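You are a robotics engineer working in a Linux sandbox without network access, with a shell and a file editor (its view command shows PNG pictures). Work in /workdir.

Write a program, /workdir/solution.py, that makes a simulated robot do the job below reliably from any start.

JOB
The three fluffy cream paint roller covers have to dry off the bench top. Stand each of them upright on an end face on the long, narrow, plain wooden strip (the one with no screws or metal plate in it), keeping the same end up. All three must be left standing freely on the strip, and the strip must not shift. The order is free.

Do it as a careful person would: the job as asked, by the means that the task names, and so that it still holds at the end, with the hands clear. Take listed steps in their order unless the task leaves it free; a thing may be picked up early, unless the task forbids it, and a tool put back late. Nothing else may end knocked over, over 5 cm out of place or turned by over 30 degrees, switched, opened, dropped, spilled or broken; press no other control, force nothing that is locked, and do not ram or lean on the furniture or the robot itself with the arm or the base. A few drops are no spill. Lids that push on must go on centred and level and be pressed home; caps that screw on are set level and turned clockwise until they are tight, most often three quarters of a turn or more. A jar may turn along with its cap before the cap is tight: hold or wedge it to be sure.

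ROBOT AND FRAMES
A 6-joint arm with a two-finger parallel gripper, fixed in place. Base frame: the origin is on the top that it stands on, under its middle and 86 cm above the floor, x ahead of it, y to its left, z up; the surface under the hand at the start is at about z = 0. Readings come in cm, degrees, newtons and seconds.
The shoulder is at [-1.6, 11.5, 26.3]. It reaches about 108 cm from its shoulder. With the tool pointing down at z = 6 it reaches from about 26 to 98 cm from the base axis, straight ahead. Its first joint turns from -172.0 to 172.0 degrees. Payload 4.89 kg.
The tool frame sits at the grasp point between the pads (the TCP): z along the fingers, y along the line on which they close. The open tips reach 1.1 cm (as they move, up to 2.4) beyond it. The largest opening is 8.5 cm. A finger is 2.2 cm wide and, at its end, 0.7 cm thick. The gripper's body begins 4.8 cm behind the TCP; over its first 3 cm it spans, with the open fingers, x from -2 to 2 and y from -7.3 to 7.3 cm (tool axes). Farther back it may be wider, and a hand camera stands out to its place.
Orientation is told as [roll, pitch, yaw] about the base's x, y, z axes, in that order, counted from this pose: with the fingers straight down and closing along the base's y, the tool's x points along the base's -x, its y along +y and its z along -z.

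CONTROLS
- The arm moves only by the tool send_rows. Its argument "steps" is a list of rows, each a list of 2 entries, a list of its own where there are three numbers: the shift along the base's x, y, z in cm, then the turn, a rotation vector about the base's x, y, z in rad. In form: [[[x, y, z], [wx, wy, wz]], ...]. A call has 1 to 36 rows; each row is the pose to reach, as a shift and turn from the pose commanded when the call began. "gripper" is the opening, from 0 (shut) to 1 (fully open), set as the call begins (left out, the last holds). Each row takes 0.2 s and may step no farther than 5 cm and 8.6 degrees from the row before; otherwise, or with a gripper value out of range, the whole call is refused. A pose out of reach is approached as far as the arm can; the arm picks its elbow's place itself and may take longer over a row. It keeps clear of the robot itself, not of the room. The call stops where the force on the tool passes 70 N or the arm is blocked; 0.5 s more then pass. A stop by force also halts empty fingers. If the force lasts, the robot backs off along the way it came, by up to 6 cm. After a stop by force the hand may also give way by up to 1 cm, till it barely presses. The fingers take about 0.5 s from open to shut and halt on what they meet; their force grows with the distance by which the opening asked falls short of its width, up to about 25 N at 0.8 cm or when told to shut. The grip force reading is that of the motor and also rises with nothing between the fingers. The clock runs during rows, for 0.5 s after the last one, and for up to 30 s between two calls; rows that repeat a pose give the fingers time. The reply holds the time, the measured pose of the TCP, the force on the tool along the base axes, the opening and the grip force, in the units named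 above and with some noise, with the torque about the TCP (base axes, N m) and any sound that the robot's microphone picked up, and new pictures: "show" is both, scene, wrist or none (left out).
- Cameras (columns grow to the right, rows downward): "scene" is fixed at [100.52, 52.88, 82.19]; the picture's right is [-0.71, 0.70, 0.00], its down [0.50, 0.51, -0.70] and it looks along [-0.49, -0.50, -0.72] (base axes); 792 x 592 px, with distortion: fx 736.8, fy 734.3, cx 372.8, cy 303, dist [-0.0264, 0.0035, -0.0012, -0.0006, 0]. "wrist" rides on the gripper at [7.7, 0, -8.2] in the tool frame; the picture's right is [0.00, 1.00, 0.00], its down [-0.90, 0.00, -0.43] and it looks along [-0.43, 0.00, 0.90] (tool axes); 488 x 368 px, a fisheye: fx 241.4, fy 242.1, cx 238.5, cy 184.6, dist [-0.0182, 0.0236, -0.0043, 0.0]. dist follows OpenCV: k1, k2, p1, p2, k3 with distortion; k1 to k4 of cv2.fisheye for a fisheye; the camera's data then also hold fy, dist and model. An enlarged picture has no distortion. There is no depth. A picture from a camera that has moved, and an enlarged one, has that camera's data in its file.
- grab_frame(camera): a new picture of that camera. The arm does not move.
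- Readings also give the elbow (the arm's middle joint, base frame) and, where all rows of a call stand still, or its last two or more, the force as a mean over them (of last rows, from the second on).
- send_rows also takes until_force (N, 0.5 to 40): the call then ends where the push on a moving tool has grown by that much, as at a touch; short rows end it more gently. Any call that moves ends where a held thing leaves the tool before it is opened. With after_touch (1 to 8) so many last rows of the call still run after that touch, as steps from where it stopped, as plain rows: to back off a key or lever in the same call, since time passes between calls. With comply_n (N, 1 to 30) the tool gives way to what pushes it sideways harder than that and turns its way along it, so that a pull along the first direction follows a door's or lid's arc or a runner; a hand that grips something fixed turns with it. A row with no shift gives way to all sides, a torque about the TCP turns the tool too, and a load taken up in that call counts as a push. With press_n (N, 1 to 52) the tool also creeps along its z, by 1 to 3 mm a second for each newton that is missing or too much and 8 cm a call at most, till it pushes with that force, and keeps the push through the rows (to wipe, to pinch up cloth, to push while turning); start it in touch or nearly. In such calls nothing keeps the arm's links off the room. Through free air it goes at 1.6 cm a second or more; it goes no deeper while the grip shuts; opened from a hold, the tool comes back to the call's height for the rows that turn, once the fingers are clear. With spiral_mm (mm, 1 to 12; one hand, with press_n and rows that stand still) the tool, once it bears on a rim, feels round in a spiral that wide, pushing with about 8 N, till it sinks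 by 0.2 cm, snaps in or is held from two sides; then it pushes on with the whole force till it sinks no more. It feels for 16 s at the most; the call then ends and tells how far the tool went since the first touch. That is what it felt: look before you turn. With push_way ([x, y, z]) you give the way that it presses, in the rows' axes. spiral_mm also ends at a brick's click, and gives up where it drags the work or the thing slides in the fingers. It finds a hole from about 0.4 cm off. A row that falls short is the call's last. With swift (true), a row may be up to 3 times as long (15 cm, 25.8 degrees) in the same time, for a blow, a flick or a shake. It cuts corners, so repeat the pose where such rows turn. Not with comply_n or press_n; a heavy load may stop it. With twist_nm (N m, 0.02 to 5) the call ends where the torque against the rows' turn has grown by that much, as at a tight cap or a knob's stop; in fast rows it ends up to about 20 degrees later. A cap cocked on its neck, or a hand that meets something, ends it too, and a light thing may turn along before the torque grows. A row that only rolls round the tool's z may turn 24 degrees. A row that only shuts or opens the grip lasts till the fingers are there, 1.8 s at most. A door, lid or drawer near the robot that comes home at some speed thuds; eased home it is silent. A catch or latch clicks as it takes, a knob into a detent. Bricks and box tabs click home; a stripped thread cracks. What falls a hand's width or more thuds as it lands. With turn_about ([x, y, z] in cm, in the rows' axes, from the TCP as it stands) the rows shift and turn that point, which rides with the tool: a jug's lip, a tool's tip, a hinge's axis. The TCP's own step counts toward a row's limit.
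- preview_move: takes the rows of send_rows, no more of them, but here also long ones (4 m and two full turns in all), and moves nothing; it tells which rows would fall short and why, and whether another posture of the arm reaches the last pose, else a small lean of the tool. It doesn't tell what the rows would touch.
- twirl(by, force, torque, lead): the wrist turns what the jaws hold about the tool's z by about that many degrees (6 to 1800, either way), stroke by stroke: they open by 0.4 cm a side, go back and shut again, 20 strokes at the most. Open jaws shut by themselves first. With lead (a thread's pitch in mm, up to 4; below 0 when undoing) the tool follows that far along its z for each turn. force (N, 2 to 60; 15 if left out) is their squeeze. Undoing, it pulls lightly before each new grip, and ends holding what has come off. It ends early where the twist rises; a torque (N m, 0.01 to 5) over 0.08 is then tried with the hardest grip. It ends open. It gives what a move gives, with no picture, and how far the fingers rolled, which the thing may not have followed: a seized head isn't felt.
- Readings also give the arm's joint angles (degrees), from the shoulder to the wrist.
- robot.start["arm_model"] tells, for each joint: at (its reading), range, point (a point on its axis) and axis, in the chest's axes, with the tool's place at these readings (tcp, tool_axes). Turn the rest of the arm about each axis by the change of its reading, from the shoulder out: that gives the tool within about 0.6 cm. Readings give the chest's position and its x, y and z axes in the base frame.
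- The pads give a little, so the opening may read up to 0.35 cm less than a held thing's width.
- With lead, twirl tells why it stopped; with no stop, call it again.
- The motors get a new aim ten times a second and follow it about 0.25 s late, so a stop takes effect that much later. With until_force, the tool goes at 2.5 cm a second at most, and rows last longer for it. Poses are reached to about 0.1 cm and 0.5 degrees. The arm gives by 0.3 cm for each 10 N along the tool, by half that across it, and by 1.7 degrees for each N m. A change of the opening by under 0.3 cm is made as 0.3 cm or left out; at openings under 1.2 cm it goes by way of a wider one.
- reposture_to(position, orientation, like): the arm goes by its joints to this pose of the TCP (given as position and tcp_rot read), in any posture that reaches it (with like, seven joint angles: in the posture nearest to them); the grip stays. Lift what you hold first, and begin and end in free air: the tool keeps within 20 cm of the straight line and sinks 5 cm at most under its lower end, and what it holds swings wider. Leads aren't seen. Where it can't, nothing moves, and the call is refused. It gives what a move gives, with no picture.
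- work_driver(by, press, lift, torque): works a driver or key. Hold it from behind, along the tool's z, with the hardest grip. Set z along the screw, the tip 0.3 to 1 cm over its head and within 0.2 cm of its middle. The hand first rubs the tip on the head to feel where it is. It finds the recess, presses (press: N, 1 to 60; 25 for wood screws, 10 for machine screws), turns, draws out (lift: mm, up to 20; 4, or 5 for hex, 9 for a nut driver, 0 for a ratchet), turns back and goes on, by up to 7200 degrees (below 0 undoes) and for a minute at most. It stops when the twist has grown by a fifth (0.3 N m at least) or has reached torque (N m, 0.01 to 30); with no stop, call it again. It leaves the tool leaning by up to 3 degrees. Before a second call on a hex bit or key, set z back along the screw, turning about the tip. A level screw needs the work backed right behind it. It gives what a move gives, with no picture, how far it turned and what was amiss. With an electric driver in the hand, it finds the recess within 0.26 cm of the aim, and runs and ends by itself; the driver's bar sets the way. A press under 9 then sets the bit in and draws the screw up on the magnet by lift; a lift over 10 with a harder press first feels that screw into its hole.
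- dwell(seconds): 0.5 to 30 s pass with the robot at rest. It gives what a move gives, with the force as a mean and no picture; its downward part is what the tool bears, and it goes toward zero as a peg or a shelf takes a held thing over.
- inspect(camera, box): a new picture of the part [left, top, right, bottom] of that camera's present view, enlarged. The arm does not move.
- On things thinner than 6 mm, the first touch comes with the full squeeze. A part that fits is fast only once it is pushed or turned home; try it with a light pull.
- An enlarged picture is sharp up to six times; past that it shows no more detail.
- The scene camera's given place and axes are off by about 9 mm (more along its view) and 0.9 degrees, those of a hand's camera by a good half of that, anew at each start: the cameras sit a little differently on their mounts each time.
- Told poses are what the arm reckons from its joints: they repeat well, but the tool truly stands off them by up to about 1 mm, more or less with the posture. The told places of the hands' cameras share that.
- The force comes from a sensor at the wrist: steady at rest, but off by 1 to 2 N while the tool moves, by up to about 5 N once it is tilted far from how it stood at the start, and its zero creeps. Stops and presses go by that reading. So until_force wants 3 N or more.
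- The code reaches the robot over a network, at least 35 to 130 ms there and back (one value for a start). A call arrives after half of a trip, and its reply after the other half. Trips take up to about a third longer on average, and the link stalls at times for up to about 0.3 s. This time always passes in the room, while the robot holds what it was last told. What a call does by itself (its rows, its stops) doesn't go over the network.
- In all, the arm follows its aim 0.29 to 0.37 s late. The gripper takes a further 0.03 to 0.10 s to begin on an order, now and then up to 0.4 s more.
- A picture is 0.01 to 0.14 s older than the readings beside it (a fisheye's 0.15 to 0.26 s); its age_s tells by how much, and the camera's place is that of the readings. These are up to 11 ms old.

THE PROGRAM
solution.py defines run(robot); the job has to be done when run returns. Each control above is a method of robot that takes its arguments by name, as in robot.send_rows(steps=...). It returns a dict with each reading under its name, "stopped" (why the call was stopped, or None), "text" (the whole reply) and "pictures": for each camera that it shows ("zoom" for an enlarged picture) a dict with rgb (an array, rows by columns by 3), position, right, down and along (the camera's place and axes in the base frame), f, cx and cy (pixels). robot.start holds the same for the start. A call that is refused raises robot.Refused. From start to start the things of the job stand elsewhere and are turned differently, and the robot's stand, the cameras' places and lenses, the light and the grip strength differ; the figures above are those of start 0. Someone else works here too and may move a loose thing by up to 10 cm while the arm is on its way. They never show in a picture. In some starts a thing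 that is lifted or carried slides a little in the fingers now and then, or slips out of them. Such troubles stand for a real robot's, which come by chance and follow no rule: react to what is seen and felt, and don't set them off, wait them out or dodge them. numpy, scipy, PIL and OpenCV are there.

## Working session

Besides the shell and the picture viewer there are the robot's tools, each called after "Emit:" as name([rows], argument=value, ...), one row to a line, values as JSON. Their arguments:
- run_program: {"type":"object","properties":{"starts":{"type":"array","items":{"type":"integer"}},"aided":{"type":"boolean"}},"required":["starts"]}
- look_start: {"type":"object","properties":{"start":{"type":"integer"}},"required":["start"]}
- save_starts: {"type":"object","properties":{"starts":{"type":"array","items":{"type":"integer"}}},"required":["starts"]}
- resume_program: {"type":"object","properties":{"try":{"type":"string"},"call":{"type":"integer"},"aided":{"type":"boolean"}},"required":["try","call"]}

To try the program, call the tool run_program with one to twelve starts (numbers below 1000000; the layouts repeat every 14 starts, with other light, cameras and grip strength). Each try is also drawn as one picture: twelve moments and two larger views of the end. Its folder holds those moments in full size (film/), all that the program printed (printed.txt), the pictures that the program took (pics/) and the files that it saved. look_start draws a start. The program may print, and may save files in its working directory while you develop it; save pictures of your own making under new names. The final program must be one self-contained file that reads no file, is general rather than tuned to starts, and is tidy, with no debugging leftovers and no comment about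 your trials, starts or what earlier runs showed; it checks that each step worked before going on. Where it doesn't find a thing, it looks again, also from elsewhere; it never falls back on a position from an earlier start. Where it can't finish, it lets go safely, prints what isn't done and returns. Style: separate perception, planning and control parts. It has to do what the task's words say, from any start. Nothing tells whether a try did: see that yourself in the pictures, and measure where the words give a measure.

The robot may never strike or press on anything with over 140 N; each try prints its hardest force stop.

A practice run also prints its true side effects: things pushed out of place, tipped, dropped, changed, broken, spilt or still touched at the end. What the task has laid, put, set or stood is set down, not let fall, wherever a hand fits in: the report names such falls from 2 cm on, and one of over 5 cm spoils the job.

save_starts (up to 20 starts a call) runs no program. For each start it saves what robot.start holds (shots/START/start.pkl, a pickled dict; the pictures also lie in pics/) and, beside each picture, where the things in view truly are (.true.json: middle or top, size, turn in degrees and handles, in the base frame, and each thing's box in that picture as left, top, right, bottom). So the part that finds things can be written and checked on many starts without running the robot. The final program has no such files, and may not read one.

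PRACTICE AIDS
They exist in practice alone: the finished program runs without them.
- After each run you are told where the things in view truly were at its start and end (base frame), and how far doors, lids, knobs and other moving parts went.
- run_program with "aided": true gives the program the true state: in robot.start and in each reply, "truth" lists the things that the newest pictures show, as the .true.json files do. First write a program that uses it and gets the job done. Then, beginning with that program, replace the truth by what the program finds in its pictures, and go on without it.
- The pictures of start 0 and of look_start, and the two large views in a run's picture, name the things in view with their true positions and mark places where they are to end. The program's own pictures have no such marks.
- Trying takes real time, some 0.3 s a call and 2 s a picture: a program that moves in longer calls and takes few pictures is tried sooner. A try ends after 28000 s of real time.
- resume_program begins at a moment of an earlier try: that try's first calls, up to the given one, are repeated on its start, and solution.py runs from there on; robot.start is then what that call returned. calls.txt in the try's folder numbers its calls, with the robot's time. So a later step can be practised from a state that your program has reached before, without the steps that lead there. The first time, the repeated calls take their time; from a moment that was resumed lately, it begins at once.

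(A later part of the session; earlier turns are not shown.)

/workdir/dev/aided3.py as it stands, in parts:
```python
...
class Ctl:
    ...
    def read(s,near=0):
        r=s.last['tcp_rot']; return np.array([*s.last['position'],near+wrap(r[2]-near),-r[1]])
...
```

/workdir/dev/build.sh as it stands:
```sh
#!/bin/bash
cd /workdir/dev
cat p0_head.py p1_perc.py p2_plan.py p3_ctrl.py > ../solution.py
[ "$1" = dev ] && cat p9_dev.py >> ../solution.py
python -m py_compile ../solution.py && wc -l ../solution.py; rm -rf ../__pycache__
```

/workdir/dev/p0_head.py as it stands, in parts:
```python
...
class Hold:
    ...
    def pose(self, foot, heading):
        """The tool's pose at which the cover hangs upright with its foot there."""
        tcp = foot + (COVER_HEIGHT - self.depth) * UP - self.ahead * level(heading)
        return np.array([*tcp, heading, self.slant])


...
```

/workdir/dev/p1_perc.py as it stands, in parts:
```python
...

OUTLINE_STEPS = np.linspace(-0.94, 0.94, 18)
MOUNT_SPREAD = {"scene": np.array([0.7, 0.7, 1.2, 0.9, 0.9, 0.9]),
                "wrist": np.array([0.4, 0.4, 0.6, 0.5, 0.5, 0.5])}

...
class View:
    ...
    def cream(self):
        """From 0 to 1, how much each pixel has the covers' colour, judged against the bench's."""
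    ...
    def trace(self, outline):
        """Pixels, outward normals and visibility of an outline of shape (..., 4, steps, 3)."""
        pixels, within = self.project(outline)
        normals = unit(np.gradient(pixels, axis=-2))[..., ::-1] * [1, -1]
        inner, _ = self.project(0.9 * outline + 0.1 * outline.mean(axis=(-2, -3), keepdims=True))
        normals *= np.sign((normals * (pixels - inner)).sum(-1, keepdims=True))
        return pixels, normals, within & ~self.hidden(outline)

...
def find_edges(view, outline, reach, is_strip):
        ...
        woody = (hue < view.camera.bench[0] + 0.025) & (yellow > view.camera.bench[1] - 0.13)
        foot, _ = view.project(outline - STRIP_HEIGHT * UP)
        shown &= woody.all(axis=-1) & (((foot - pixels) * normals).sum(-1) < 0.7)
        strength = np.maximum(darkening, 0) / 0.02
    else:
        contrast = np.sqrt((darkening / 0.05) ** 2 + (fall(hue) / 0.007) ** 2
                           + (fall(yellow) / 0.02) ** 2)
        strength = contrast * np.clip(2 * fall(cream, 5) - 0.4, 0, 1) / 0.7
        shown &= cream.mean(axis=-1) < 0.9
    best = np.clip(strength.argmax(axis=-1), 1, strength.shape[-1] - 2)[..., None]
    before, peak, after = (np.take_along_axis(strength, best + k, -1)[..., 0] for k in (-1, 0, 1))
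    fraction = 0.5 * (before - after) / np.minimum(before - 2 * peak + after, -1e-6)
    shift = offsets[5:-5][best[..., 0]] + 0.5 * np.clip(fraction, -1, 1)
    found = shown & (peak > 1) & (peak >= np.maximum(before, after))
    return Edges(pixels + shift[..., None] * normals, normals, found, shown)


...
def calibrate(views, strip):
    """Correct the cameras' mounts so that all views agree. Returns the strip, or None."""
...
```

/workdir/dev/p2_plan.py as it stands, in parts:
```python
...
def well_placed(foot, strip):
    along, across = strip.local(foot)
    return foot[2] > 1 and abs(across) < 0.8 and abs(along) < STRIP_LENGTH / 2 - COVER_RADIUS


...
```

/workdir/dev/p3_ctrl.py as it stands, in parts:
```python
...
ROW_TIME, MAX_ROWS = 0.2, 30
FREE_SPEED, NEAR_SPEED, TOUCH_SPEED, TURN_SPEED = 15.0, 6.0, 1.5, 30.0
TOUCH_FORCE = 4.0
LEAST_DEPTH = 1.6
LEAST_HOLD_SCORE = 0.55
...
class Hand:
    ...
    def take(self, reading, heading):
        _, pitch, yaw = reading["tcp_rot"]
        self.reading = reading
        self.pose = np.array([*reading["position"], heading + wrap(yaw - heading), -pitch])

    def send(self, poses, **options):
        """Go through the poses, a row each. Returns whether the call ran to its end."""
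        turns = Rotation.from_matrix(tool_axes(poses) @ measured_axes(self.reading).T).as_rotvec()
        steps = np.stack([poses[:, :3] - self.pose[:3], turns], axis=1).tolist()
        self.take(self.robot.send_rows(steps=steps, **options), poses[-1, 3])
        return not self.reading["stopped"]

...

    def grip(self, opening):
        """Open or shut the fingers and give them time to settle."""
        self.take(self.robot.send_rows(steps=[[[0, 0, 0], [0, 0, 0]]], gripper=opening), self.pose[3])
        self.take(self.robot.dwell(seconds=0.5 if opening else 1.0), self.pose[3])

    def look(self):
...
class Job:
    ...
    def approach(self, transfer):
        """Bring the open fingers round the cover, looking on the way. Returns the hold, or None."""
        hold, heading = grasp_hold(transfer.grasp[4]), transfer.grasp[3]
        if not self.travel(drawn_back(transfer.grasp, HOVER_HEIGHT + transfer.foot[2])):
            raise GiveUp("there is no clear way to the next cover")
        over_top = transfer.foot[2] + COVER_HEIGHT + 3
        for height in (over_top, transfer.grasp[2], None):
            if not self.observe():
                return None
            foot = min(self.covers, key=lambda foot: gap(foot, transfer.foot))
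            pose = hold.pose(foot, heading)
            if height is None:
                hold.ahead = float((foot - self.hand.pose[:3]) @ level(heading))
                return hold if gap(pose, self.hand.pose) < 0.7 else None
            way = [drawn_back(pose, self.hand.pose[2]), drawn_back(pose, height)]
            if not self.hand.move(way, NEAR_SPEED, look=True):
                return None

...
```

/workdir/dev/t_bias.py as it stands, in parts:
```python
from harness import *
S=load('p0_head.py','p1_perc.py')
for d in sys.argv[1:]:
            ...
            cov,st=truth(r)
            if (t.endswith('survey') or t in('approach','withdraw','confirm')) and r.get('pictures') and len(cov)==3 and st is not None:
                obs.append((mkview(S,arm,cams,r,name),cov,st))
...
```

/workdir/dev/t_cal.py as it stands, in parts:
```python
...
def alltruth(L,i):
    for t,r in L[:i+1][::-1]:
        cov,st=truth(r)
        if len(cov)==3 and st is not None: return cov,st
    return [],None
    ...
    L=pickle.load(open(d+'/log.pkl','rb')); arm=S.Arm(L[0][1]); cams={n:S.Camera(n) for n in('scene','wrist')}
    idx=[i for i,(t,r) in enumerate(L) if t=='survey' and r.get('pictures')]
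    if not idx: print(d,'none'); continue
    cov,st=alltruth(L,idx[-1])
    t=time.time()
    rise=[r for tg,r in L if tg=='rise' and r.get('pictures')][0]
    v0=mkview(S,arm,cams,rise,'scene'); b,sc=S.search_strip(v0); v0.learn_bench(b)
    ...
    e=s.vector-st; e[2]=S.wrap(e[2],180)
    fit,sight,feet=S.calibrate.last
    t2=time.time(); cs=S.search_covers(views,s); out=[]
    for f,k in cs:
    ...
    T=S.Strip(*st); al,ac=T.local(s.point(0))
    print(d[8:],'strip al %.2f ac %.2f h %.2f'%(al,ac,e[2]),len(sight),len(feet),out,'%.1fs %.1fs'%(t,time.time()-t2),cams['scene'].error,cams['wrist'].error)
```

```bash
cd /workdir/dev; python - <<'EOF'
s=open('p1_perc.py').read()
s=s.replace('''        shown &= cream.mean(axis=-1) < 0.9
''','''        shown &= cream.mean(axis=-1) < 0.9
        shown[FOOT_ARC] = False
''')
s=s.replace('''OUTLINE_STEPS = np.linspace(-0.94, 0.94, 18)
''','''OUTLINE_STEPS = np.linspace(-0.94, 0.94, 18)
FOOT_ARC = 3  # This part of a cover's outline takes on the bench's colour and gives no sharp edge.
''')
open('p1_perc.py','w').write(s)
s=open('t_cal.py').read()
s=s.replace("t=='survey'","t.endswith('survey')").replace("rise=[r for tg,r in L if tg=='rise' and r.get('pictures')][0]","rise=L[1][1]").replace("    fit,sight,feet=S.calibrate.last\n","").replace("len(sight),len(feet),","").replace("cov,st=alltruth(L,idx[-1])","idx=idx[:3]; cov,st=alltruth(L,idx[-1])")
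open('t_cal.py','w').write(s)
EOF
python t_bias.py ../runs/007_start14 ../runs/007_start17; python t_cal.py ../runs/007* ../runs/006* ../runs/004_start{2,3,4,7,9,11,13,20}
```

```text
007_start14 scene cal [ 0.39 -1.31 -0.93  0.08  0.08 -0.07] true [-0.12 -0.95 -0.36 -0.19 -0.3  -0.34] R,top,foot,W,L,h [-0.02  0.13  0.    0.07 -0.04 -0.34] 0.98
007_start14 wrist cal [ 0.37 -0.12 -0.47 -0.15 -1.08  0.59] true [ 0.67  0.06 -0.34 -0.18 -0.54 -0.1 ] R,top,foot,W,L,h [-0.01  0.05  0.    0.05  0.1  -0.3 ] 0.88
007_start17 scene cal [-0.49 -0.97 -0.84  0.53  0.1   0.9 ] true [-0.6  -0.24 -0.71  0.12  0.09  0.95] R,top,foot,W,L,h [-0.05  0.03 -0.    0.02  0.02 -0.01] 0.96
007_start17 wrist cal [-0.34  0.61 -0.41 -0.4   0.44  0.41] true [-0.28  0.24 -0.52  0.05  0.53  0.3 ] R,top,foot,W,L,h [-0.04  0.04 -0.    0.01 -0.1  -0.  ] 0.84
007_start14 strip al -0.01 ac 0.12 h -0.04 ['0.07(4.95 0.95)', '0.12(4.66 0.96)', '0.06(3.97 0.95)'] 3.9s 1.0s [ 0.24 -0.66 -0.56 -0.32 -0.06 -0.19] [ 0.55  0.06 -0.34 -0.23 -0.73  0.15]
007_start17 strip al -0.12 ac -0.03 h 0.03 ['0.15(4.02 0.93)', '0.07(3.16 0.95)', '0.10(3.03 0.95)'] 3.6s 0.9s [-0.45 -0.1  -0.77  0.03  0.12  1.02] [-0.36  0.44 -0.52 -0.13  0.45  0.28]
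006_start1 strip al -0.06 ac -0.04 h -0.19 ['0.13(3.59 0.93)', '0.17(2.94 0.93)', '0.26(2.29 0.95)'] 3.3s 0.5s [-0.66  0.07 -0.84 -0.11 -0.59  0.67] [-0.28  0.47  0.28 -0.94 -0.48  0.41]
006_start12 strip al 0.09 ac 0.01 h 0.44 ['0.13(3.36 0.96)', '0.13(2.36 0.93)', '0.26(2.09 0.98)'] 3.0s 0.6s [-0.04  0.2  -0.25 -0.03  0.07 -0.3 ] [ 0.14  0.15 -0.08 -0.11 -0.01 -0.1 ]
006_start14 strip al -0.02 ac 0.11 h -0.05 ['0.09(3.05 0.97)', '0.04(2.69 0.92)', '0.09(2.54 0.95)'] 2.9s 0.4s [ 0.26 -0.68 -0.51 -0.3  -0.07 -0.24] [ 0.55  0.07 -0.24 -0.19 -0.7   0.14]
006_start15 strip al -0.11 ac 0.07 h -0.69 ['0.04(2.51 0.93)', '0.44(2.12 0.93)', '0.12(2.04 0.90)'] 2.9s 0.6s [-0.02  0.07 -0.45 -0.45 -0.05 -0.95] [-0.01  0.18 -1.37 -0.27 -0.16  0.2 ]
006_start16 strip al -0.01 ac -0.06 h -0.04 ['0.25(2.60 0.86)', '0.02(2.53 0.82)', '0.17(1.81 0.83)'] 2.8s 0.4s [ 0.02 -0.94 -2.58  0.02  0.17  0.47] [-0.06 -0.53  0.16 -0.1   0.15  0.31]
006_start17 strip al -0.15 ac -0.03 h 0.15 ['0.20(2.74 0.93)', '0.15(2.12 0.96)', '0.10(1.77 0.96)'] 2.6s 0.4s [-0.3  -0.08 -0.76  0.02  0.22  1.14] [-0.22  0.31 -0.51  0.    0.58  0.43]
006_start18 strip al 0.10 ac -0.15 h -0.24 ['0.09(2.76 0.94)', '0.12(2.49 0.93)', '0.27(2.16 0.85)'] 2.9s 0.6s [ 0.66  0.11 -0.16 -0.06  0.22 -0.42] [ 0.39  0.26  0.46  0.19  0.43 -0.1 ]
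006_start5 strip al -0.10 ac -0.05 h 0.08 ['0.26(3.92 0.97)', '0.37(3.20 0.99)', '0.07(1.64 0.94)'] 2.9s 0.6s [-0.84  0.13  1.22  0.18  0.26  0.02] [-0.29  0.   -0.21  0.06  0.12  0.35]
004_start2 strip al -0.01 ac -0.13 h 0.09 ['0.24(2.50 0.92)', '0.07(2.17 0.90)', '0.18(1.53 0.91)'] 3.3s 0.6s [-0.68  0.17  1.59 -0.05  1.09  0.32] [-0.17  0.27  0.92  0.27 -0.03  0.07]
004_start3 strip al 0.06 ac -0.01 h -0.10 ['0.08(2.99 0.98)', '0.25(0.92 0.89)', '0.31(0.73 0.86)'] 3.0s 0.5s [-0.19 -0.13  0.39  0.16  0.28  0.73] [ 0.15  0.81 -1.16  0.43 -0.15 -0.13]
004_start4 strip al -0.00 ac -0.04 h 0.24 ['0.15(2.10 0.98)', '0.10(1.97 0.95)', '0.05(1.94 0.88)'] 3.2s 0.5s [-0.14  0.35 -0.91  0.73  0.45 -1.01] [-0.62  0.35  0.    0.65  0.33  0.18]
004_start7 strip al 0.29 ac 0.03 h 0.09 ['0.25(3.72 0.94)', '0.22(3.59 0.95)', '0.32(2.07 0.94)'] 3.3s 0.5s [-0.17 -0.21 -0.05 -0.04  0.2   0.26] [-0.    0.51 -0.4  -0.04  0.05 -0.23]
004_start9 strip al -0.01 ac 0.09 h -0.29 ['0.25(3.50 0.96)', '0.15(2.67 0.94)', '0.14(2.00 0.99)'] 2.8s 0.4s [-0.32  0.12  0.22  0.27  0.1   0.5 ] [-0.48  0.26 -0.04 -0.03  0.3  -0.01]
004_start11 strip al -0.05 ac -0.10 h 0.06 ['0.22(2.89 0.95)', '0.25(2.06 0.96)', '0.13(1.69 0.93)'] 2.8s 0.6s [-0.48 -1.88 -1.91 -0.07 -0.14 -0.16] [ 0.47  0.1   0.04 -0.09 -0.61  0.09]
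004_start13 strip al 0.18 ac -0.05 h -0.10 ['0.10(3.89 0.98)', '0.09(3.71 0.98)', '0.14(2.01 0.97)'] 2.8s 0.4s [ 0.5  -0.25 -0.76 -0.85  0.85 -0.74] [-0.3   0.13 -0.33  0.04  0.06  0.02]
004_start20 strip al 0.03 ac 0.01 h -0.23 ['0.26(3.48 0.99)', '0.03(3.07 0.96)', '0.22(2.05 0.91)'] 2.7s 0.4s [-0.39 -1.02 -1.57 -0.18 -0.63  0.11] [ 0.26  0.59 -0.75  0.01  0.5   0.13]
```

```bash
cd /workdir/dev; python - <<'EOF'
s=open('p3_ctrl.py').read()
s=s.replace('''    def grip(self, opening):
        """Open or shut the fingers and give them time to settle."""
        self.take(self.robot.send_rows(steps=[[[0, 0, 0], [0, 0, 0]]], gripper=opening), self.pose[3])
        self.take(self.robot.dwell(seconds=0.5 if opening else 1.0), self.pose[3])
''','''    def grip(self, opening):
        """Open or shut the fingers, give them time to settle, and look."""
        self.send(self.pose[None], gripper=opening)
        self.send(np.tile(self.pose, (5, 1)), show="both")
''')
s=s.replace('''TOUCH_SPEED,
                                         until_force=TOUCH_FORCE)
            hold, _''','''TOUCH_SPEED,
                                         look=True, until_force=TOUCH_FORCE)
            hold, _''')
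s=s.replace('''            pose = hold.pose(foot, heading)
            if height is None:''','''            pose = hold.pose(foot, heading)
            if well_placed(foot, self.strip):
                return None
            if height is None:''')
open('p3_ctrl.py','w').write(s)
EOF
cat > summ.py <<'EOF'
import sys,glob,re
for d in sorted(glob.glob('/workdir/runs/'+sys.argv[1]+'_start*'),key=lambda d:int(d.split('start')[-1])):
    T=open(d+'/trace.txt').read().split('\n')
    out=[];cur=[]
    for l in T:
        m=re.match(r'\s+hold (\S+) (\S+) (\S+) score (\S+)',l)
        if m: cur.append([float(x) for x in m.groups()]+[l.endswith('True')])
        elif 'withdraw' in l and cur:
            out.append('d %.1f>%.1f sl %d..%d sc %.2f n%d%s'%(cur[0][0],min(c[0] for c in cur),min(c[2] for c in cur),max(c[2] for c in cur),min(c[3] for c in cur),len(cur),'' if all(c[4] for c in cur) else ' STRIP?%d'%sum(not c[4] for c in cur))); cur=[]
    print(d.split('_')[-1],' | '.join(out),'obsF',sum('observe False' in l for l in T),'surv',sum('    survey' in l for l in T),'stops',[l.split()[0] for l in T if 'stopped' in l and 'set_down' not in l],'THUD' if any('THUD' in l for l in T) else '', 'findcov' if any('find_covers' in l for l in T) else '')
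EOF
./build.sh dev
```

```text
1108 ../solution.py
```

Emit:
run_program(starts=[1,2,3,5,6,7,8,9,11,12,15,19], aided=true)

```text
start 1: the program ran to its end; ended at 159 s after 60 calls; force stops 0; side effects: none; picture: runs/008_start1/film.png
truly, at the start (base frame, cm): roller cover middle [44.1, -7.8, 11.5], turned -12.0 degrees; filler strip middle [56.1, 4.8, 1.0], turned 175.0 degrees; roller cover middle [66.7, -6.4, 11.5], turned 177.0 degrees; roller cover middle [99.9, 3.9, 11.5], turned -93.0 degrees
truly, at the end (base frame, cm): roller cover middle [46.0, 5.7, 13.5], turned -5.0 degrees; filler strip middle [56.1, 4.8, 1.0], turned 175.0 degrees; roller cover middle [65.9, 3.9, 13.5], turned 178.0 degrees; roller cover middle [79.6, 2.7, 13.5], turned -105.0 degrees; wall cleat third screw middle [65.0, 22.3, 5.4], slid to 0.0 (shut 0.0, open 1.6); wall cleat second screw middle [56.0, 22.3, 5.4], slid to 0.0 (shut 0.0, open 1.6)
truly, parts that move: wall cleat third screw slides from 0 (shut) to 16 (open) mm: 0 at the start, 0 to 0 on the way, 0 at the end; wall cleat second screw slides from 0 (shut) to 16 (open) mm: 0 at the start, 0 to 0 on the way, 0 at the end; wall cleat first screw slides from 0 (shut) to 16 (open) mm: 0 at the start, 0 to 0 on the way, 0 at the end; old blocking second screw slides from 0 (shut) to 16 (open) mm: 16.5 at the start, 16.5 to 16.5 on the way, 16.5 at the end; old blocking first screw slides from 0 (shut) to 16 (open) mm: 16.5 at the start, 16.5 to 16.5 on the way, 16.5 at the end
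All covers stand on the strip.
calls 62 grips 3 surveys 1

start 2: the program ran to its end; ended at 173 s after 65 calls; force stops 0; side effects: none; picture: runs/008_start2/film.png
truly, at the start (base frame, cm): roller cover middle [50.3, -6.9, 11.5], turned -23.0 degrees; filler strip middle [57.8, 9.2, 1.0], turned 2.0 degrees; roller cover middle [76.7, -7.3, 11.5], turned -169.0 degrees; roller cover middle [92.2, -8.2, 11.5], turned 45.0 degrees
truly, at the end (base frame, cm): roller cover middle [49.6, 8.9, 13.5], turned -15.0 degrees; filler strip middle [57.8, 9.2, 1.0], turned 2.0 degrees; roller cover middle [67.6, 9.6, 13.5], turned -160.0 degrees; roller cover middle [81.4, 10.1, 13.5], turned 84.0 degrees; wall cleat third screw middle [64.8, 27.0, 5.4], slid to 0.0 (shut 0.0, open 1.6)
truly, parts that move: wall cleat third screw slides from 0 (shut) to 16 (open) mm: 0 at the start, 0 to 0 on the way, 0 at the end; wall cleat second screw slides from 0 (shut) to 16 (open) mm: 0 at the start, 0 to 0 on the way, 0 at the end; wall cleat first screw slides from 0 (shut) to 16 (open) mm: 0 at the start, 0 to 0 on the way, 0 at the end; old blocking second screw slides from 0 (shut) to 16 (open) mm: 16.5 at the start, 16.5 to 16.5 on the way, 16.5 at the end; old blocking first screw slides from 0 (shut) to 16 (open) mm: 16.5 at the start, 16.5 to 16.5 on the way, 16.5 at the end
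All covers stand on the strip.
calls 67 grips 3 surveys 1

start 3: the program ran to its end; ended at 69 s after 23 calls; force stops 0; side effects: none; picture: runs/008_start3/film.png
truly, at the start (base frame, cm): roller cover middle [104.5, -8.4, 11.5], turned -13.0 degrees; filler strip middle [65.4, -10.0, 1.0], turned 180.0 degrees; roller cover middle [50.3, 6.9, 11.5], turned 173.0 degrees; roller cover middle [31.8, 6.7, 11.5], turned 26.0 degrees; screw gun direction switch middle [45.6, -55.1, 17.6], slid to -0.4 (shut -0.4, open 0.4); screw gun middle [45.9, -55.3, 14.7], turned -100.0 degrees; screw gun trigger middle [45.5, -58.0, 16.1], slid to -0.0 (shut 0.0, open 0.8); screw gun chuck middle [44.3, -64.5, 20.8], turned to 0.0 degrees (shut 0.0, open 360.0); moisture meter measure button middle [29.0, -45.3, 3.4], slid to -0.0 (shut 0.0, open 0.4); drawer front middle [42.4, -25.0, 1.0], turned 180.0 degrees; moisture meter middle [29.0, -47.0, 1.3], turned -180.0 degrees; laser measure measure button middle [19.0, -45.5, 3.6], slid to -0.0 (shut 0.0, open 0.4); screw gun battery middle [46.0, -55.0, 2.8], turned -100.0 degrees; wall cleat third screw middle [60.4, -27.0, 5.4], slid to 0.0 (shut 0.0, open 1.6); pilot drill direction switch middle [63.6, -57.1, 17.6], slid to -0.4 (shut -0.4, open 0.4); pilot drill middle [63.9, -57.3, 14.7], turned -105.0 degrees
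truly, at the end (base frame, cm): roller cover middle [88.9, -9.9, 13.5], turned -9.0 degrees; filler strip middle [65.4, -10.0, 1.0], turned 180.0 degrees; roller cover middle [50.3, 6.9, 11.5], turned 173.0 degrees; roller cover middle [31.8, 6.7, 11.5], turned 26.0 degrees; wall cleat first screw middle [78.4, -27.0, 5.4], slid to 0.0 (shut 0.0, open 1.6); wall cleat second screw middle [69.4, -27.0, 5.4], slid to 0.0 (shut 0.0, open 1.6); old blocking middle [98.4, -25.0, 1.9], turned 180.0 degrees; wall cleat middle [69.4, -27.0, 1.9], turned 180.0 degrees; wall cleat third screw middle [60.4, -27.0, 5.4], slid to 0.0 (shut 0.0, open 1.6)
truly, parts that move: screw gun direction switch slides from -4 (shut) to 4 (open) mm: -4 at the start, -4 to -4 on the way, -4 at the end; screw gun trigger slides from 0 (shut) to 8 (open) mm: -0 at the start, -0 to -0 on the way, -0 at the end; screw gun chuck turns from 0 (shut) to 360 (open) degrees: 0 at the start, 0 to 0 on the way, 0 at the end; moisture meter measure button slides from 0 (shut) to 4 (open) mm: -0 at the start, -0 to -0 on the way, -0 at the end; laser measure measure button slides from 0 (shut) to 4 (open) mm: -0 at the start, -0 to -0 on the way, -0 at the end; wall cleat third screw slides from 0 (shut) to 16 (open) mm: 0 at the start, 0 to 0 on the way, 0 at the end; pilot drill direction switch slides from -4 (shut) to 4 (open) mm: -4 at the start, -4 to -4 on the way, -4 at the end; pilot drill chuck turns from 0 (shut) to 360 (open) degrees: 0 at the start, 0 to 0 on the way, 0 at the end
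Not done: 2 of 3 covers not known to be on the strip (there is no clear way to take the next cover).
calls 25 grips 1 surveys 1

start 5: the program ran to its end; ended at 206 s after 81 calls; force stops 0; side effects: none; picture: runs/008_start5/film.png
truly, at the start (base frame, cm): roller cover middle [107.5, -0.9, 11.5], turned 80.0 degrees; filler strip middle [61.1, -8.7, 1.0], turned -178.0 degrees; roller cover middle [82.9, 3.4, 11.5], turned 93.0 degrees; roller cover middle [39.1, 3.8, 11.5], turned -14.0 degrees
truly, at the end (base frame, cm): roller cover middle [84.6, -7.9, 13.5], turned 84.0 degrees; filler strip middle [61.1, -8.7, 1.0], turned -178.0 degrees; roller cover middle [69.0, -8.3, 13.5], turned 138.0 degrees; roller cover middle [38.9, -9.6, 13.5], turned -17.0 degrees; wall cleat third screw middle [69.2, -27.0, 5.4], slid to 0.0 (shut 0.0, open 1.6); wall cleat second screw middle [78.2, -27.0, 5.4], slid to 0.0 (shut 0.0, open 1.6); wall cleat first screw middle [87.2, -27.0, 5.4], slid to 0.0 (shut 0.0, open 1.6); wall cleat middle [78.2, -27.0, 1.9], turned 180.0 degrees
truly, parts that move: wall cleat second screw slides from 0 (shut) to 16 (open) mm: 0 at the start, 0 to 0 on the way, 0 at the end; wall cleat third screw slides from 0 (shut) to 16 (open) mm: 0 at the start, 0 to 0 on the way, 0 at the end; wall cleat first screw slides from 0 (shut) to 16 (open) mm: 0 at the start, 0 to 0 on the way, 0 at the end; old blocking second screw slides from 0 (shut) to 16 (open) mm: 16.5 at the start, 16.5 to 16.5 on the way, 16.5 at the end; old blocking first screw slides from 0 (shut) to 16 (open) mm: 16.5 at the start, 16.5 to 16.5 on the way, 16.5 at the end
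All covers stand on the strip.
calls 83 grips 4 surveys 1

start 6: the program ran to its end; ended at 176 s after 65 calls; force stops 0; side effects: none; picture: runs/008_start6/film.png
truly, at the start (base frame, cm): 
truly, at the end (base frame, cm): roller cover middle [56.2, -70.5, 13.5], turned 129.0 degrees; filler strip middle [39.6, -53.7, 1.0], turned 135.0 degrees; roller cover middle [47.8, -62.0, 13.5], turned 45.0 degrees; roller cover middle [33.7, -47.8, 13.5], turned -9.0 degrees; wall cleat first screw middle [36.8, -75.0, 5.4], slid to 0.0 (shut 0.0, open 1.6); wall cleat second screw middle [30.4, -68.6, 5.4], slid to 0.0 (shut 0.0, open 1.6); wall cleat third screw middle [24.0, -62.2, 5.4], slid to 0.0 (shut 0.0, open 1.6); wall cleat middle [30.4, -68.6, 1.9], turned 135.0 degrees; old blocking second screw middle [48.8, -84.1, 3.9], slid to 1.65 (shut 0.0, open 1.6); old blocking middle [52.3, -87.7, 1.9], turned 135.0 degrees
truly, parts that move: wall cleat first screw slides from 0 (shut) to 16 (open) mm: 0 at the start, 0 to 0 on the way, 0 at the end; wall cleat second screw slides from 0 (shut) to 16 (open) mm: 0 at the start, 0 to 0 on the way, 0 at the end; wall cleat third screw slides from 0 (shut) to 16 (open) mm: 0 at the start, 0 to 0 on the way, 0 at the end; old blocking second screw slides from 0 (shut) to 16 (open) mm: 16.5 at the start, 16.5 to 16.5 on the way, 16.5 at the end; pilot drill direction switch slides from -4 (shut) to 4 (open) mm: -4 at the start, -4 to -4 on the way, -4 at the end; old blocking first screw slides from 0 (shut) to 16 (open) mm: 16.5 at the start, 16.5 to 16.5 on the way, 16.5 at the end; moisture meter measure button slides from 0 (shut) to 4 (open) mm: -0 at the start, -0 to -0 on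 the way, -0 at the end
All covers stand on the strip.
calls 67 grips 3 surveys 1

start 7: the program ran to its end; ended at 167 s after 62 calls; force stops 0; side effects: none; picture: runs/008_start7/film.png
truly, at the start (base frame, cm): roller cover middle [64.4, -4.6, 11.5], turned -33.0 degrees; filler strip middle [60.0, 5.9, 1.0], turned 0.0 degrees; roller cover middle [54.1, -4.6, 11.5], turned -144.0 degrees; roller cover middle [108.5, -5.8, 11.5], turned -73.0 degrees; wall cleat second screw middle [56.0, 22.9, 5.4], slid to 0.0 (shut 0.0, open 1.6); wall cleat third screw middle [65.0, 22.9, 5.4], slid to 0.0 (shut 0.0, open 1.6); wall cleat first screw middle [47.0, 22.9, 5.4], slid to 0.0 (shut 0.0, open 1.6)
truly, at the end (base frame, cm): roller cover middle [65.9, 5.8, 13.5], turned 1.0 degrees; filler strip middle [60.0, 5.9, 1.0], turned 0.0 degrees; roller cover middle [53.8, 5.9, 13.5], turned -138.0 degrees; roller cover middle [84.0, 5.9, 13.5], turned -71.0 degrees; wall cleat third screw middle [65.0, 22.9, 5.4], slid to 0.0 (shut 0.0, open 1.6)
truly, parts that move: wall cleat second screw slides from 0 (shut) to 16 (open) mm: 0 at the start, 0 to 0 on the way, 0 at the end; wall cleat third screw slides from 0 (shut) to 16 (open) mm: 0 at the start, 0 to 0 on the way, 0 at the end; wall cleat first screw slides from 0 (shut) to 16 (open) mm: 0 at the start, 0 to 0 on the way, 0 at the end; old blocking second screw slides from 0 (shut) to 16 (open) mm: 16.5 at the start, 16.5 to 16.5 on the way, 16.5 at the end; old blocking first screw slides from 0 (shut) to 16 (open) mm: 16.5 at the start, 16.5 to 16.5 on the way, 16.5 at the end; laser level switch turns from -25 (shut) to 25 (open) degrees: -25 at the start, -25 to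 -25 on the way, -25 at the end
All covers stand on the strip.
calls 64 grips 3 surveys 1

start 8: the program ran to its end; ended at 173 s after 63 calls; force stops 0; side effects: none; picture: runs/008_start8/film.png
truly, at the start (base frame, cm): roller cover middle [53.4, -4.0, 11.5], turned 92.0 degrees; filler strip middle [60.0, 6.4, 1.0], turned 0.0 degrees; roller cover middle [69.8, -5.1, 11.5], turned -6.0 degrees; roller cover middle [110.6, -8.1, 11.5], turned -74.0 degrees; wall cleat second screw middle [56.0, 23.4, 5.4], slid to 0.0 (shut 0.0, open 1.6); wall cleat first screw middle [47.0, 23.4, 5.4], slid to 0.0 (shut 0.0, open 1.6); wall cleat third screw middle [65.0, 23.4, 5.4], slid to 0.0 (shut 0.0, open 1.6); wall cleat middle [56.0, 23.4, 1.9], turned 0.0 degrees; old blocking second screw middle [32.0, 21.4, 3.9], slid to 1.65 (shut 0.0, open 1.6); screw gun direction switch middle [64.4, 55.1, 17.6], slid to -0.4 (shut -0.4, open 0.4); screw gun middle [64.1, 55.3, 14.7], turned 80.0 degrees; pilot drill direction switch middle [46.4, 57.1, 17.6], slid to -0.4 (shut -0.4, open 0.4); pilot drill middle [46.1, 57.3, 14.7], turned 75.0 degrees; old blocking middle [27.0, 21.4, 1.9], turned 0.0 degrees; drawer front middle [83.0, 21.4, 1.0], turned 0.0 degrees; old blocking first screw middle [22.0, 21.4, 3.9], slid to 1.65 (shut 0.0, open 1.6)
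truly, at the end (base frame, cm): roller cover middle [53.6, 6.2, 13.5], turned 99.0 degrees; filler strip middle [60.0, 6.4, 1.0], turned 0.0 degrees; roller cover middle [69.8, 6.6, 13.5], turned -2.0 degrees; roller cover middle [84.3, 6.6, 13.5], turned -71.0 degrees; wall cleat third screw middle [65.0, 23.4, 5.4], slid to 0.0 (shut 0.0, open 1.6)
truly, parts that move: wall cleat second screw slides from 0 (shut) to 16 (open) mm: 0 at the start, 0 to 0 on the way, 0 at the end; wall cleat first screw slides from 0 (shut) to 16 (open) mm: 0 at the start, 0 to 0 on the way, 0 at the end; wall cleat third screw slides from 0 (shut) to 16 (open) mm: 0 at the start, 0 to 0 on the way, 0 at the end; old blocking second screw slides from 0 (shut) to 16 (open) mm: 16.5 at the start, 16.5 to 16.5 on the way, 16.5 at the end; screw gun direction switch slides from -4 (shut) to 4 (open) mm: -4 at the start, -4 to -4 on the way, -4 at the end; pilot drill direction switch slides from -4 (shut) to 4 (open) mm: -4 at the start, -4 to -4 on the way, -4 at the end; old blocking first screw slides from 0 (shut) to 16 (open) mm: 16.5 at the start, 16.5 to 16.5 on the way, 16.5 at the end; laser level switch turns from -25 (shut) to 25 (open) degrees: -25 at the start, -25 to -25 on the way, -25 at the end
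All covers stand on the strip.
calls 65 grips 3 surveys 1

start 9: the program ran to its end; ended at 217 s after 85 calls; force stops 0; side effects: none; picture: runs/008_start9/film.png
truly, at the start (base frame, cm): roller cover middle [110.1, 0.3, 11.5], turned -67.0 degrees; filler strip middle [80.0, -13.1, 1.0], turned 180.0 degrees; roller cover middle [79.8, 6.1, 11.5], turned 58.0 degrees; roller cover middle [37.0, 10.0, 11.5], turned -106.0 degrees
truly, at the end (base frame, cm): roller cover middle [104.1, -13.1, 13.5], turned -60.0 degrees; filler strip middle [80.0, -13.1, 1.0], turned 180.0 degrees; roller cover middle [79.5, -13.0, 13.5], turned 53.0 degrees; roller cover middle [55.6, -13.0, 13.5], turned -117.0 degrees; wall cleat second screw middle [84.0, -30.1, 5.4], slid to 0.0 (shut 0.0, open 1.6); wall cleat third screw middle [75.0, -30.1, 5.4], slid to 0.0 (shut 0.0, open 1.6); wall cleat first screw middle [93.0, -30.1, 5.4], slid to 0.0 (shut 0.0, open 1.6); wall cleat middle [84.0, -30.1, 1.9], turned 180.0 degrees; screw gun middle [75.9, -55.4, 14.7], turned -100.0 degrees
truly, parts that move: wall cleat second screw slides from 0 (shut) to 16 (open) mm: 0 at the start, 0 to 0 on the way, 0 at the end; wall cleat third screw slides from 0 (shut) to 16 (open) mm: 0 at the start, 0 to 0 on the way, 0 at the end; wall cleat first screw slides from 0 (shut) to 16 (open) mm: 0 at the start, 0 to 0 on the way, 0 at the end; old blocking second screw slides from 0 (shut) to 16 (open) mm: 16.5 at the start, 16.5 to 16.5 on the way, 16.5 at the end; old blocking first screw slides from 0 (shut) to 16 (open) mm: 16.5 at the start, 16.5 to 16.5 on the way, 16.5 at the end; moisture meter measure button slides from 0 (shut) to 4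 (open) mm: -0 at the start, -0 to -0 on the way, -0 at the end; laser level switch turns from -25 (shut) to 25 (open) degrees: -25 at the start, -25 to -25 on the way, -25 at the end
All covers stand on the strip.
calls 87 grips 4 surveys 1

start 11: the program ran to its end; ended at 184 s after 69 calls; force stops 0; side effects: none; picture: runs/008_start11/film.png
truly, at the start (base frame, cm): roller cover middle [18.7, -25.4, 11.5], turned -101.0 degrees; filler strip middle [49.4, -28.4, 1.0], turned -45.0 degrees; roller cover middle [46.4, -51.0, 11.5], turned -148.0 degrees; roller cover middle [64.0, -77.4, 11.5], turned 120.0 degrees; wall cleat second screw middle [58.6, -13.6, 5.4], slid to 0.0 (shut 0.0, open 1.6); wall cleat third screw middle [64.9, -19.9, 5.4], slid to 0.0 (shut 0.0, open 1.6); wall cleat first screw middle [52.2, -7.2, 5.4], slid to 0.0 (shut 0.0, open 1.6); wall cleat middle [58.6, -13.6, 1.9], turned -45.0 degrees; screw gun direction switch middle [81.0, -3.0, 17.6], slid to -0.4 (shut -0.4, open 0.4); screw gun middle [80.9, -2.6, 14.7], turned 35.0 degrees; old blocking second screw middle [40.2, 2.0, 3.9], slid to 1.65 (shut 0.0, open 1.6); pilot drill direction switch middle [69.7, 11.1, 17.6], slid to -0.4 (shut -0.4, open 0.4); pilot drill middle [69.6, 11.5, 14.7], turned 30.0 degrees; drawer front middle [76.2, -34.1, 1.0], turned -45.0 degrees; moisture meter measure button middle [85.7, -21.7, 3.4], slid to -0.0 (shut 0.0, open 0.4); old blocking middle [36.6, 5.5, 1.9], turned -45.0 degrees
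truly, at the end (base frame, cm): roller cover middle [32.4, -11.5, 13.5], turned -81.0 degrees; filler strip middle [49.4, -28.4, 1.0], turned -45.0 degrees; roller cover middle [56.3, -35.4, 13.5], turned -142.0 degrees; roller cover middle [65.8, -45.1, 13.5], turned 129.0 degrees; wall cleat third screw middle [64.9, -19.9, 5.4], slid to 0.0 (shut 0.0, open 1.6)
truly, parts that move: wall cleat second screw slides from 0 (shut) to 16 (open) mm: 0 at the start, 0 to 0 on the way, 0 at the end; wall cleat third screw slides from 0 (shut) to 16 (open) mm: 0 at the start, 0 to 0 on the way, 0 at the end; wall cleat first screw slides from 0 (shut) to 16 (open) mm: 0 at the start, 0 to 0 on the way, 0 at the end; screw gun direction switch slides from -4 (shut) to 4 (open) mm: -4 at the start, -4 to -4 on the way, -4 at the end; old blocking second screw slides from 0 (shut) to 16 (open) mm: 16.5 at the start, 16.5 to 16.5 on the way, 16.5 at the end; pilot drill direction switch slides from -4 (shut) to 4 (open) mm: -4 at the start, -4 to -4 on the way, -4 at the end; moisture meter measure button slides from 0 (shut) to 4 (open) mm: -0 at the start, -0 to -0 on the way, -0 at the end; old blocking first screw slides from 0 (shut) to 16 (open) mm: 16.5 at the start, 16.5 to 16.5 on the way, 16.5 at the end
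All covers stand on the strip.
calls 71 grips 3 surveys 1

start 12: the program ran to its end; ended at 172 s after 63 calls; force stops 0; side effects: none; picture: runs/008_start12/film.png
truly, at the start (base frame, cm): roller cover middle [110.4, -0.1, 11.5], turned -32.0 degrees; filler strip middle [71.9, -9.8, 1.0], turned 179.0 degrees; roller cover middle [84.7, 5.9, 11.5], turned -67.0 degrees; roller cover middle [30.9, 10.1, 11.5], turned 112.0 degrees
truly, at the end (base frame, cm): roller cover middle [95.8, -10.2, 13.5], turned -47.0 degrees; filler strip middle [71.9, -9.8, 1.0], turned 179.0 degrees; roller cover middle [83.8, -10.1, 13.5], turned -72.0 degrees; roller cover middle [47.6, -9.6, 13.5], turned 89.0 degrees; wall cleat first screw middle [79.5, -27.0, 5.4], slid to 0.0 (shut 0.0, open 1.6); wall cleat second screw middle [70.5, -27.0, 5.4], slid to 0.0 (shut 0.0, open 1.6); old blocking second screw middle [94.5, -25.0, 3.9], slid to 1.65 (shut 0.0, open 1.6); wall cleat middle [70.5, -27.0, 1.9], turned 180.0 degrees; old blocking middle [99.5, -25.0, 1.9], turned 180.0 degrees; wall cleat third screw middle [61.5, -27.0, 5.4], slid to 0.0 (shut 0.0, open 1.6); old blocking first screw middle [104.5, -25.0, 3.9], slid to 1.65 (shut 0.0, open 1.6)
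truly, parts that move: wall cleat first screw slides from 0 (shut) to 16 (open) mm: 0 at the start, 0 to 0 on the way, 0 at the end; wall cleat second screw slides from 0 (shut) to 16 (open) mm: 0 at the start, 0 to 0 on the way, 0 at the end; old blocking second screw slides from 0 (shut) to 16 (open) mm: 16.5 at the start, 16.5 to 16.5 on the way, 16.5 at the end; old blocking first screw slides from 0 (shut) to 16 (open) mm: 16.5 at the start, 16.5 to 16.5 on the way, 16.5 at the end; wall cleat third screw slides from 0 (shut) to 16 (open) mm: 0 at the start, 0 to 0 on the way, 0 at the end
All covers stand on the strip.
calls 65 grips 3 surveys 1

start 15: the program ran to its end; ended at 158 s after 61 calls; force stops 0; side effects: none; picture: runs/008_start15/film.png
truly, at the start (base frame, cm): roller cover middle [44.1, -7.8, 11.5], turned -12.0 degrees; filler strip middle [56.1, 4.8, 1.0], turned 175.0 degrees; roller cover middle [66.7, -6.4, 11.5], turned 177.0 degrees; roller cover middle [99.9, 3.9, 11.5], turned -93.0 degrees
truly, at the end (base frame, cm): roller cover middle [45.9, 5.8, 13.5], turned -5.0 degrees; filler strip middle [56.1, 4.8, 1.0], turned 175.0 degrees; roller cover middle [65.8, 3.9, 13.5], turned 177.0 degrees; roller cover middle [79.6, 2.5, 13.5], turned -104.0 degrees; wall cleat third screw middle [65.0, 22.3, 5.4], slid to 0.0 (shut 0.0, open 1.6); wall cleat second screw middle [56.0, 22.3, 5.4], slid to 0.0 (shut 0.0, open 1.6)
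truly, parts that move: wall cleat third screw slides from 0 (shut) to 16 (open) mm: 0 at the start, 0 to 0 on the way, 0 at the end; wall cleat second screw slides from 0 (shut) to 16 (open) mm: 0 at the start, 0 to 0 on the way, 0 at the end; wall cleat first screw slides from 0 (shut) to 16 (open) mm: 0 at the start, 0 to 0 on the way, 0 at the end; old blocking second screw slides from 0 (shut) to 16 (open) mm: 16.5 at the start, 16.5 to 16.5 on the way, 16.5 at the end; old blocking first screw slides from 0 (shut) to 16 (open) mm: 16.5 at the start, 16.5 to 16.5 on the way, 16.5 at the end
All covers stand on the strip.
calls 63 grips 3 surveys 1

start 19: the program ran to its end; ended at 187 s after 72 calls; force stops 1, the hardest at 70 N; side effects: none; picture: runs/008_start19/film.png
truly, at the start (base frame, cm): 
truly, at the end (base frame, cm): roller cover middle [84.8, -7.9, 13.5], turned 83.0 degrees; filler strip middle [61.1, -8.7, 1.0], turned -178.0 degrees; roller cover middle [68.9, -8.5, 13.5], turned 137.0 degrees; roller cover middle [38.8, -9.2, 13.5], turned -18.0 degrees; wall cleat third screw middle [69.2, -27.0, 5.4], slid to 0.0 (shut 0.0, open 1.6); wall cleat first screw middle [87.2, -27.0, 5.4], slid to 0.0 (shut 0.0, open 1.6); wall cleat middle [78.2, -27.0, 1.9], turned 180.0 degrees
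truly, parts that move: wall cleat third screw slides from 0 (shut) to 16 (open) mm: 0 at the start, 0 to 0 on the way, 0 at the end; wall cleat second screw slides from 0 (shut) to 16 (open) mm: 0 at the start, 0 to 0 on the way, 0 at the end; wall cleat first screw slides from 0 (shut) to 16 (open) mm: 0 at the start, 0 to 0 on the way, 0 at the end; old blocking second screw slides from 0 (shut) to 16 (open) mm: 16.5 at the start, 16.5 to 16.5 on the way, 16.5 at the end; old blocking first screw slides from 0 (shut) to 16 (open) mm: 16.5 at the start, 16.5 to 16.5 on the way, 16.5 at the end
All covers stand on the strip.
calls 74 grips 4 surveys 1
```

```bash
cd /workdir; python dev/summ.py 008; grep -n "observe\|survey " runs/008_start3/trace.txt | cut -c1-160; n=$(grep -n "stopped" runs/008_start19/trace.txt | grep -v set_down | head -1 | cut -d: -f1); sed -n "$((n-6)),$((n+16))p" runs/008_start19/trace.txt | cut -c1-220
```

```text
start1 d 3.3>3.1 sl 14..14 sc 0.99 n11 | d 3.3>3.2 sl 0..0 sc 0.82 n8 | d 3.3>3.3 sl 0..0 sc 0.81 n9 obsF 0 surv 1 stops []  
start2 d 3.3>3.1 sl 12..15 sc 0.92 n12 | d 3.3>3.2 sl 0..1 sc 0.97 n11 | d 3.4>3.3 sl 0..1 sc 0.76 n10 obsF 0 surv 1 stops []  
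start3 d 3.0>3.0 sl 24..25 sc 1.17 n10 obsF 0 surv 1 stops []  
start5 d 2.9>-0.7 sl 31..34 sc 0.49 n7 | d 3.0>2.7 sl 24..25 sc 1.11 n11 | d 3.1>3.1 sl 0..0 sc 1.12 n10 | d 3.2>3.0 sl 0..0 sc 1.13 n9 obsF 0 surv 1 stops []  
start6 d 3.0>3.0 sl 24..24 sc 1.24 n10 | d 3.4>3.3 sl -1..0 sc 1.08 n11 | d 3.3>3.1 sl -1..0 sc 1.09 n8 obsF 0 surv 1 stops ['32']  
start7 d 2.9>2.9 sl 38..39 sc 1.12 n14 | d 3.1>3.1 sl -1..0 sc 1.04 n8 | d 3.2>3.0 sl 0..0 sc 1.02 n8 obsF 0 surv 1 stops []  
start8 d 3.0>2.4 sl 43..45 sc 0.58 n14 | d 3.1>3.1 sl 0..0 sc 1.01 n9 | d 3.2>3.2 sl 0..0 sc 0.99 n8 obsF 0 surv 1 stops []  
start9 d 2.9>-1.0 sl 45..46 sc 0.59 n6 | d 2.8>2.8 sl 38..40 sc 1.10 n8 | d 3.0>3.0 sl -1..0 sc 1.04 n11 | d 3.1>1.8 sl -1..0 sc 0.83 n14 obsF 2 surv 1 stops []  
start11 d 3.0>3.0 sl 23..25 sc 1.07 n15 | d 3.2>3.2 sl -1..0 sc 1.16 n11 | d 3.1>3.0 sl 0..1 sc 1.05 n11 obsF 0 surv 1 stops []  
start12 d 2.8>2.8 sl 44..45 sc 1.19 n10 | d 3.2>3.2 sl -1..0 sc 1.02 n9 | d 3.1>3.1 sl 0..0 sc 1.09 n12 obsF 0 surv 1 stops []  
start15 d 3.1>3.1 sl 14..15 sc 1.15 n12 | d 3.2>3.2 sl -1..0 sc 0.99 n8 | d 3.3>3.3 sl 0..0 sc 1.03 n9 obsF 0 surv 1 stops []  
start19 d 2.9>2.9 sl 34..34 sc 1.36 n13 | d 3.3>3.3 sl 0..0 sc 1.05 n10 | d 3.2>3.2 sl 0..0 sc 1.18 n9 obsF 0 surv 1 stops ['50']  
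2:2 find_strip/survey  9.70 [76.96, -18.21, 39.99] [-0.2, -0.1, -90.0] 8.50   [(104.5,-8.4,11.5,0),(50.3,6.9,11.5,0),(31.8,6.7,11.5,0)]
3:3 find_strip/survey  14.60 [64.7, -10.53, 40.05] [0.0, 0.3, -0.2] 8.50   [(104.5,-8.4,11.5,0),(50.3,6.9,11.5,0),(31.8,6.7,11.5,0)]
4:4 find_strip/survey  19.40 [53.01, -2.78, 39.96] [-0.1, -0.2, 90.0] 8.50   [(104.5,-8.4,11.5,0),(50.3,6.9,11.5,0),(31.8,6.7,11.5,0)]
5:    survey True [65.37 -9.97  0.08] [104.51  -8.33   0.  ] [50.18  7.    0.  ] [31.65  6.81  0.  ]
7:    observe True True [104.54  -8.45   0.  ] [50.18  7.    0.  ] [31.65  6.81  0.  ]
9:    observe True True [104.66  -8.52   0.  ] [50.18  7.    0.  ] [31.65  6.81  0.  ]
11:    observe True True [104.56  -8.49   0.  ] [50.18  7.    0.  ] [50.16  6.96  0.  ]
38:    observe True True [50.18  7.    0.  ] [50.16  6.96  0.  ] [ 88.99 -10.     2.  ]
47 approach  126.90 [39.13, 3.92, 30.04] [-0.2, 0.0, 6.4] 8.51   [(84.8,-7.9,13.5,0),(68.9,-8.5,13.5,0),(39.1,3.8,11.5,0)]
    observe True True [39.16  3.84  0.  ] [84.97 -8.04  2.  ] [68.9  -8.52  2.  ]
48 approach  129.40 [39.17, 3.8, 26.03] [0.2, -0.4, 6.9] 8.51   [(84.8,-7.9,13.5,0),(68.9,-8.5,13.5,0),(39.1,3.8,11.5,0)]
    observe True True [39.22  3.84  0.  ] [84.97 -8.04  2.  ] [68.9  -8.52  2.  ]
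49 approach  132.20 [39.19, 3.87, 19.24] [-0.2, 0.0, 6.9] 8.48   [(84.8,-7.9,13.5,0),(68.9,-8.5,13.5,0),(39.1,3.8,11.5,0)]
    observe True True [39.28  3.82  0.  ] [84.97 -8.04  2.  ] [68.9  -8.52  2.  ]
50 grip  133.30 [39.31, 3.8, 19.35] [-0.2, -0.1, 6.9] 6.17 stopped in row 1: the force on the tool passed its limit at   [(84.8,-7.9,13.5,0),(68.9,-8.5,13.5,0),(39.1,3.9,11.5,0)]
51 grip  135.10 [39.33, 3.79, 19.41] [-0.2, -0.2, 6.8] 6.17   [(84.8,-7.9,13.5,0),(68.9,-8.5,13.5,0),(39.1,3.9,11.5,0)]
52 withdraw/grip  136.60 [39.32, 3.81, 19.41] [-0.2, -0.1, 6.9] 8.51   [(84.8,-7.9,13.5,0),(68.9,-8.5,13.5,0),(39.1,3.9,11.5,0)]
53 withdraw/grip  138.30 [39.31, 3.8, 19.4] [0.2, -0.4, 6.9] 8.51   [(84.8,-7.9,13.5,0),(68.9,-8.5,13.5,0),(39.1,3.9,11.5,0)]
54 withdraw  142.30 [39.16, 3.81, 32.93] [0.2, -0.4, 6.9] 8.51   [(84.8,-7.9,13.5,0),(68.9,-8.5,13.5,0),(39.1,3.9,11.5,0)]
    observe True True [39.08  3.91  0.  ] [84.97 -8.04  2.  ] [68.9  -8.52  2.  ]
55 approach  144.30 [39.07, 3.87, 30.08] [-0.2, -0.1, 6.9] 8.51   [(84.8,-7.9,13.5,0),(68.9,-8.5,13.5,0),(39.1,3.9,11.5,0)]
    observe True True [39.13  3.91  0.  ] [84.97 -8.04  2.  ] [68.9  -8.52  2.  ]
56 approach  146.80 [39.15, 3.95, 25.97] [0.2, 0.3, 6.4] 8.51   [(84.8,-7.9,13.5,0),(68.9,-8.5,13.5,0),(39.1,3.9,11.5,0)]
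    observe True True [39.21  3.94  0.  ] [84.97 -8.04  2.  ] [68.9  -8.52  2.  ]
57 approach  149.70 [39.2, 3.94, 19.29] [-0.2, -0.1, 6.9] 8.51   [(84.8,-7.9,13.5,0),(68.9,-8.5,13.5,0),(39.1,3.9,11.5,0)]
    observe True True [39.25  3.92  0.  ] [84.97 -8.04  2.  ] [68.9  -8.52  2.  ]
58 grip  151.30 [39.34, 3.86, 19.72] [-0.1, 0.1, 6.7] 3.60   [(84.8,-7.9,13.5,0),(68.9,-8.5,13.5,0),(39.1,3.9,11.5,1)]
59 grip  153.00 [39.32, 3.87, 19.79] [0.0, 0.1, 6.6] 2.87   [(84.8,-7.9,13.5,0),(68.9,-8.5,13.5,0),(39.1,3.9,11.5,0)]
60 carry  155.20 [39.23, 3.93, 22.47] [0.1, 0.3, 6.6] 2.84   [(84.8,-7.9,13.5,0),(68.9,-8.5,13.5,0),(39.0,4.0,14.2,1)]
    hold 3.21 0.05 0 score 1.21 foot [39.17  3.92  2.68] stays True
61 carry  157.70 [39.09, 0.92, 23.03] [0.0, -0.2, 6.0] 2.84   [(84.8,-7.9,13.5,0),(68.9,-8.5,13.5,0),(38.9,0.9,14.8,0)]
```

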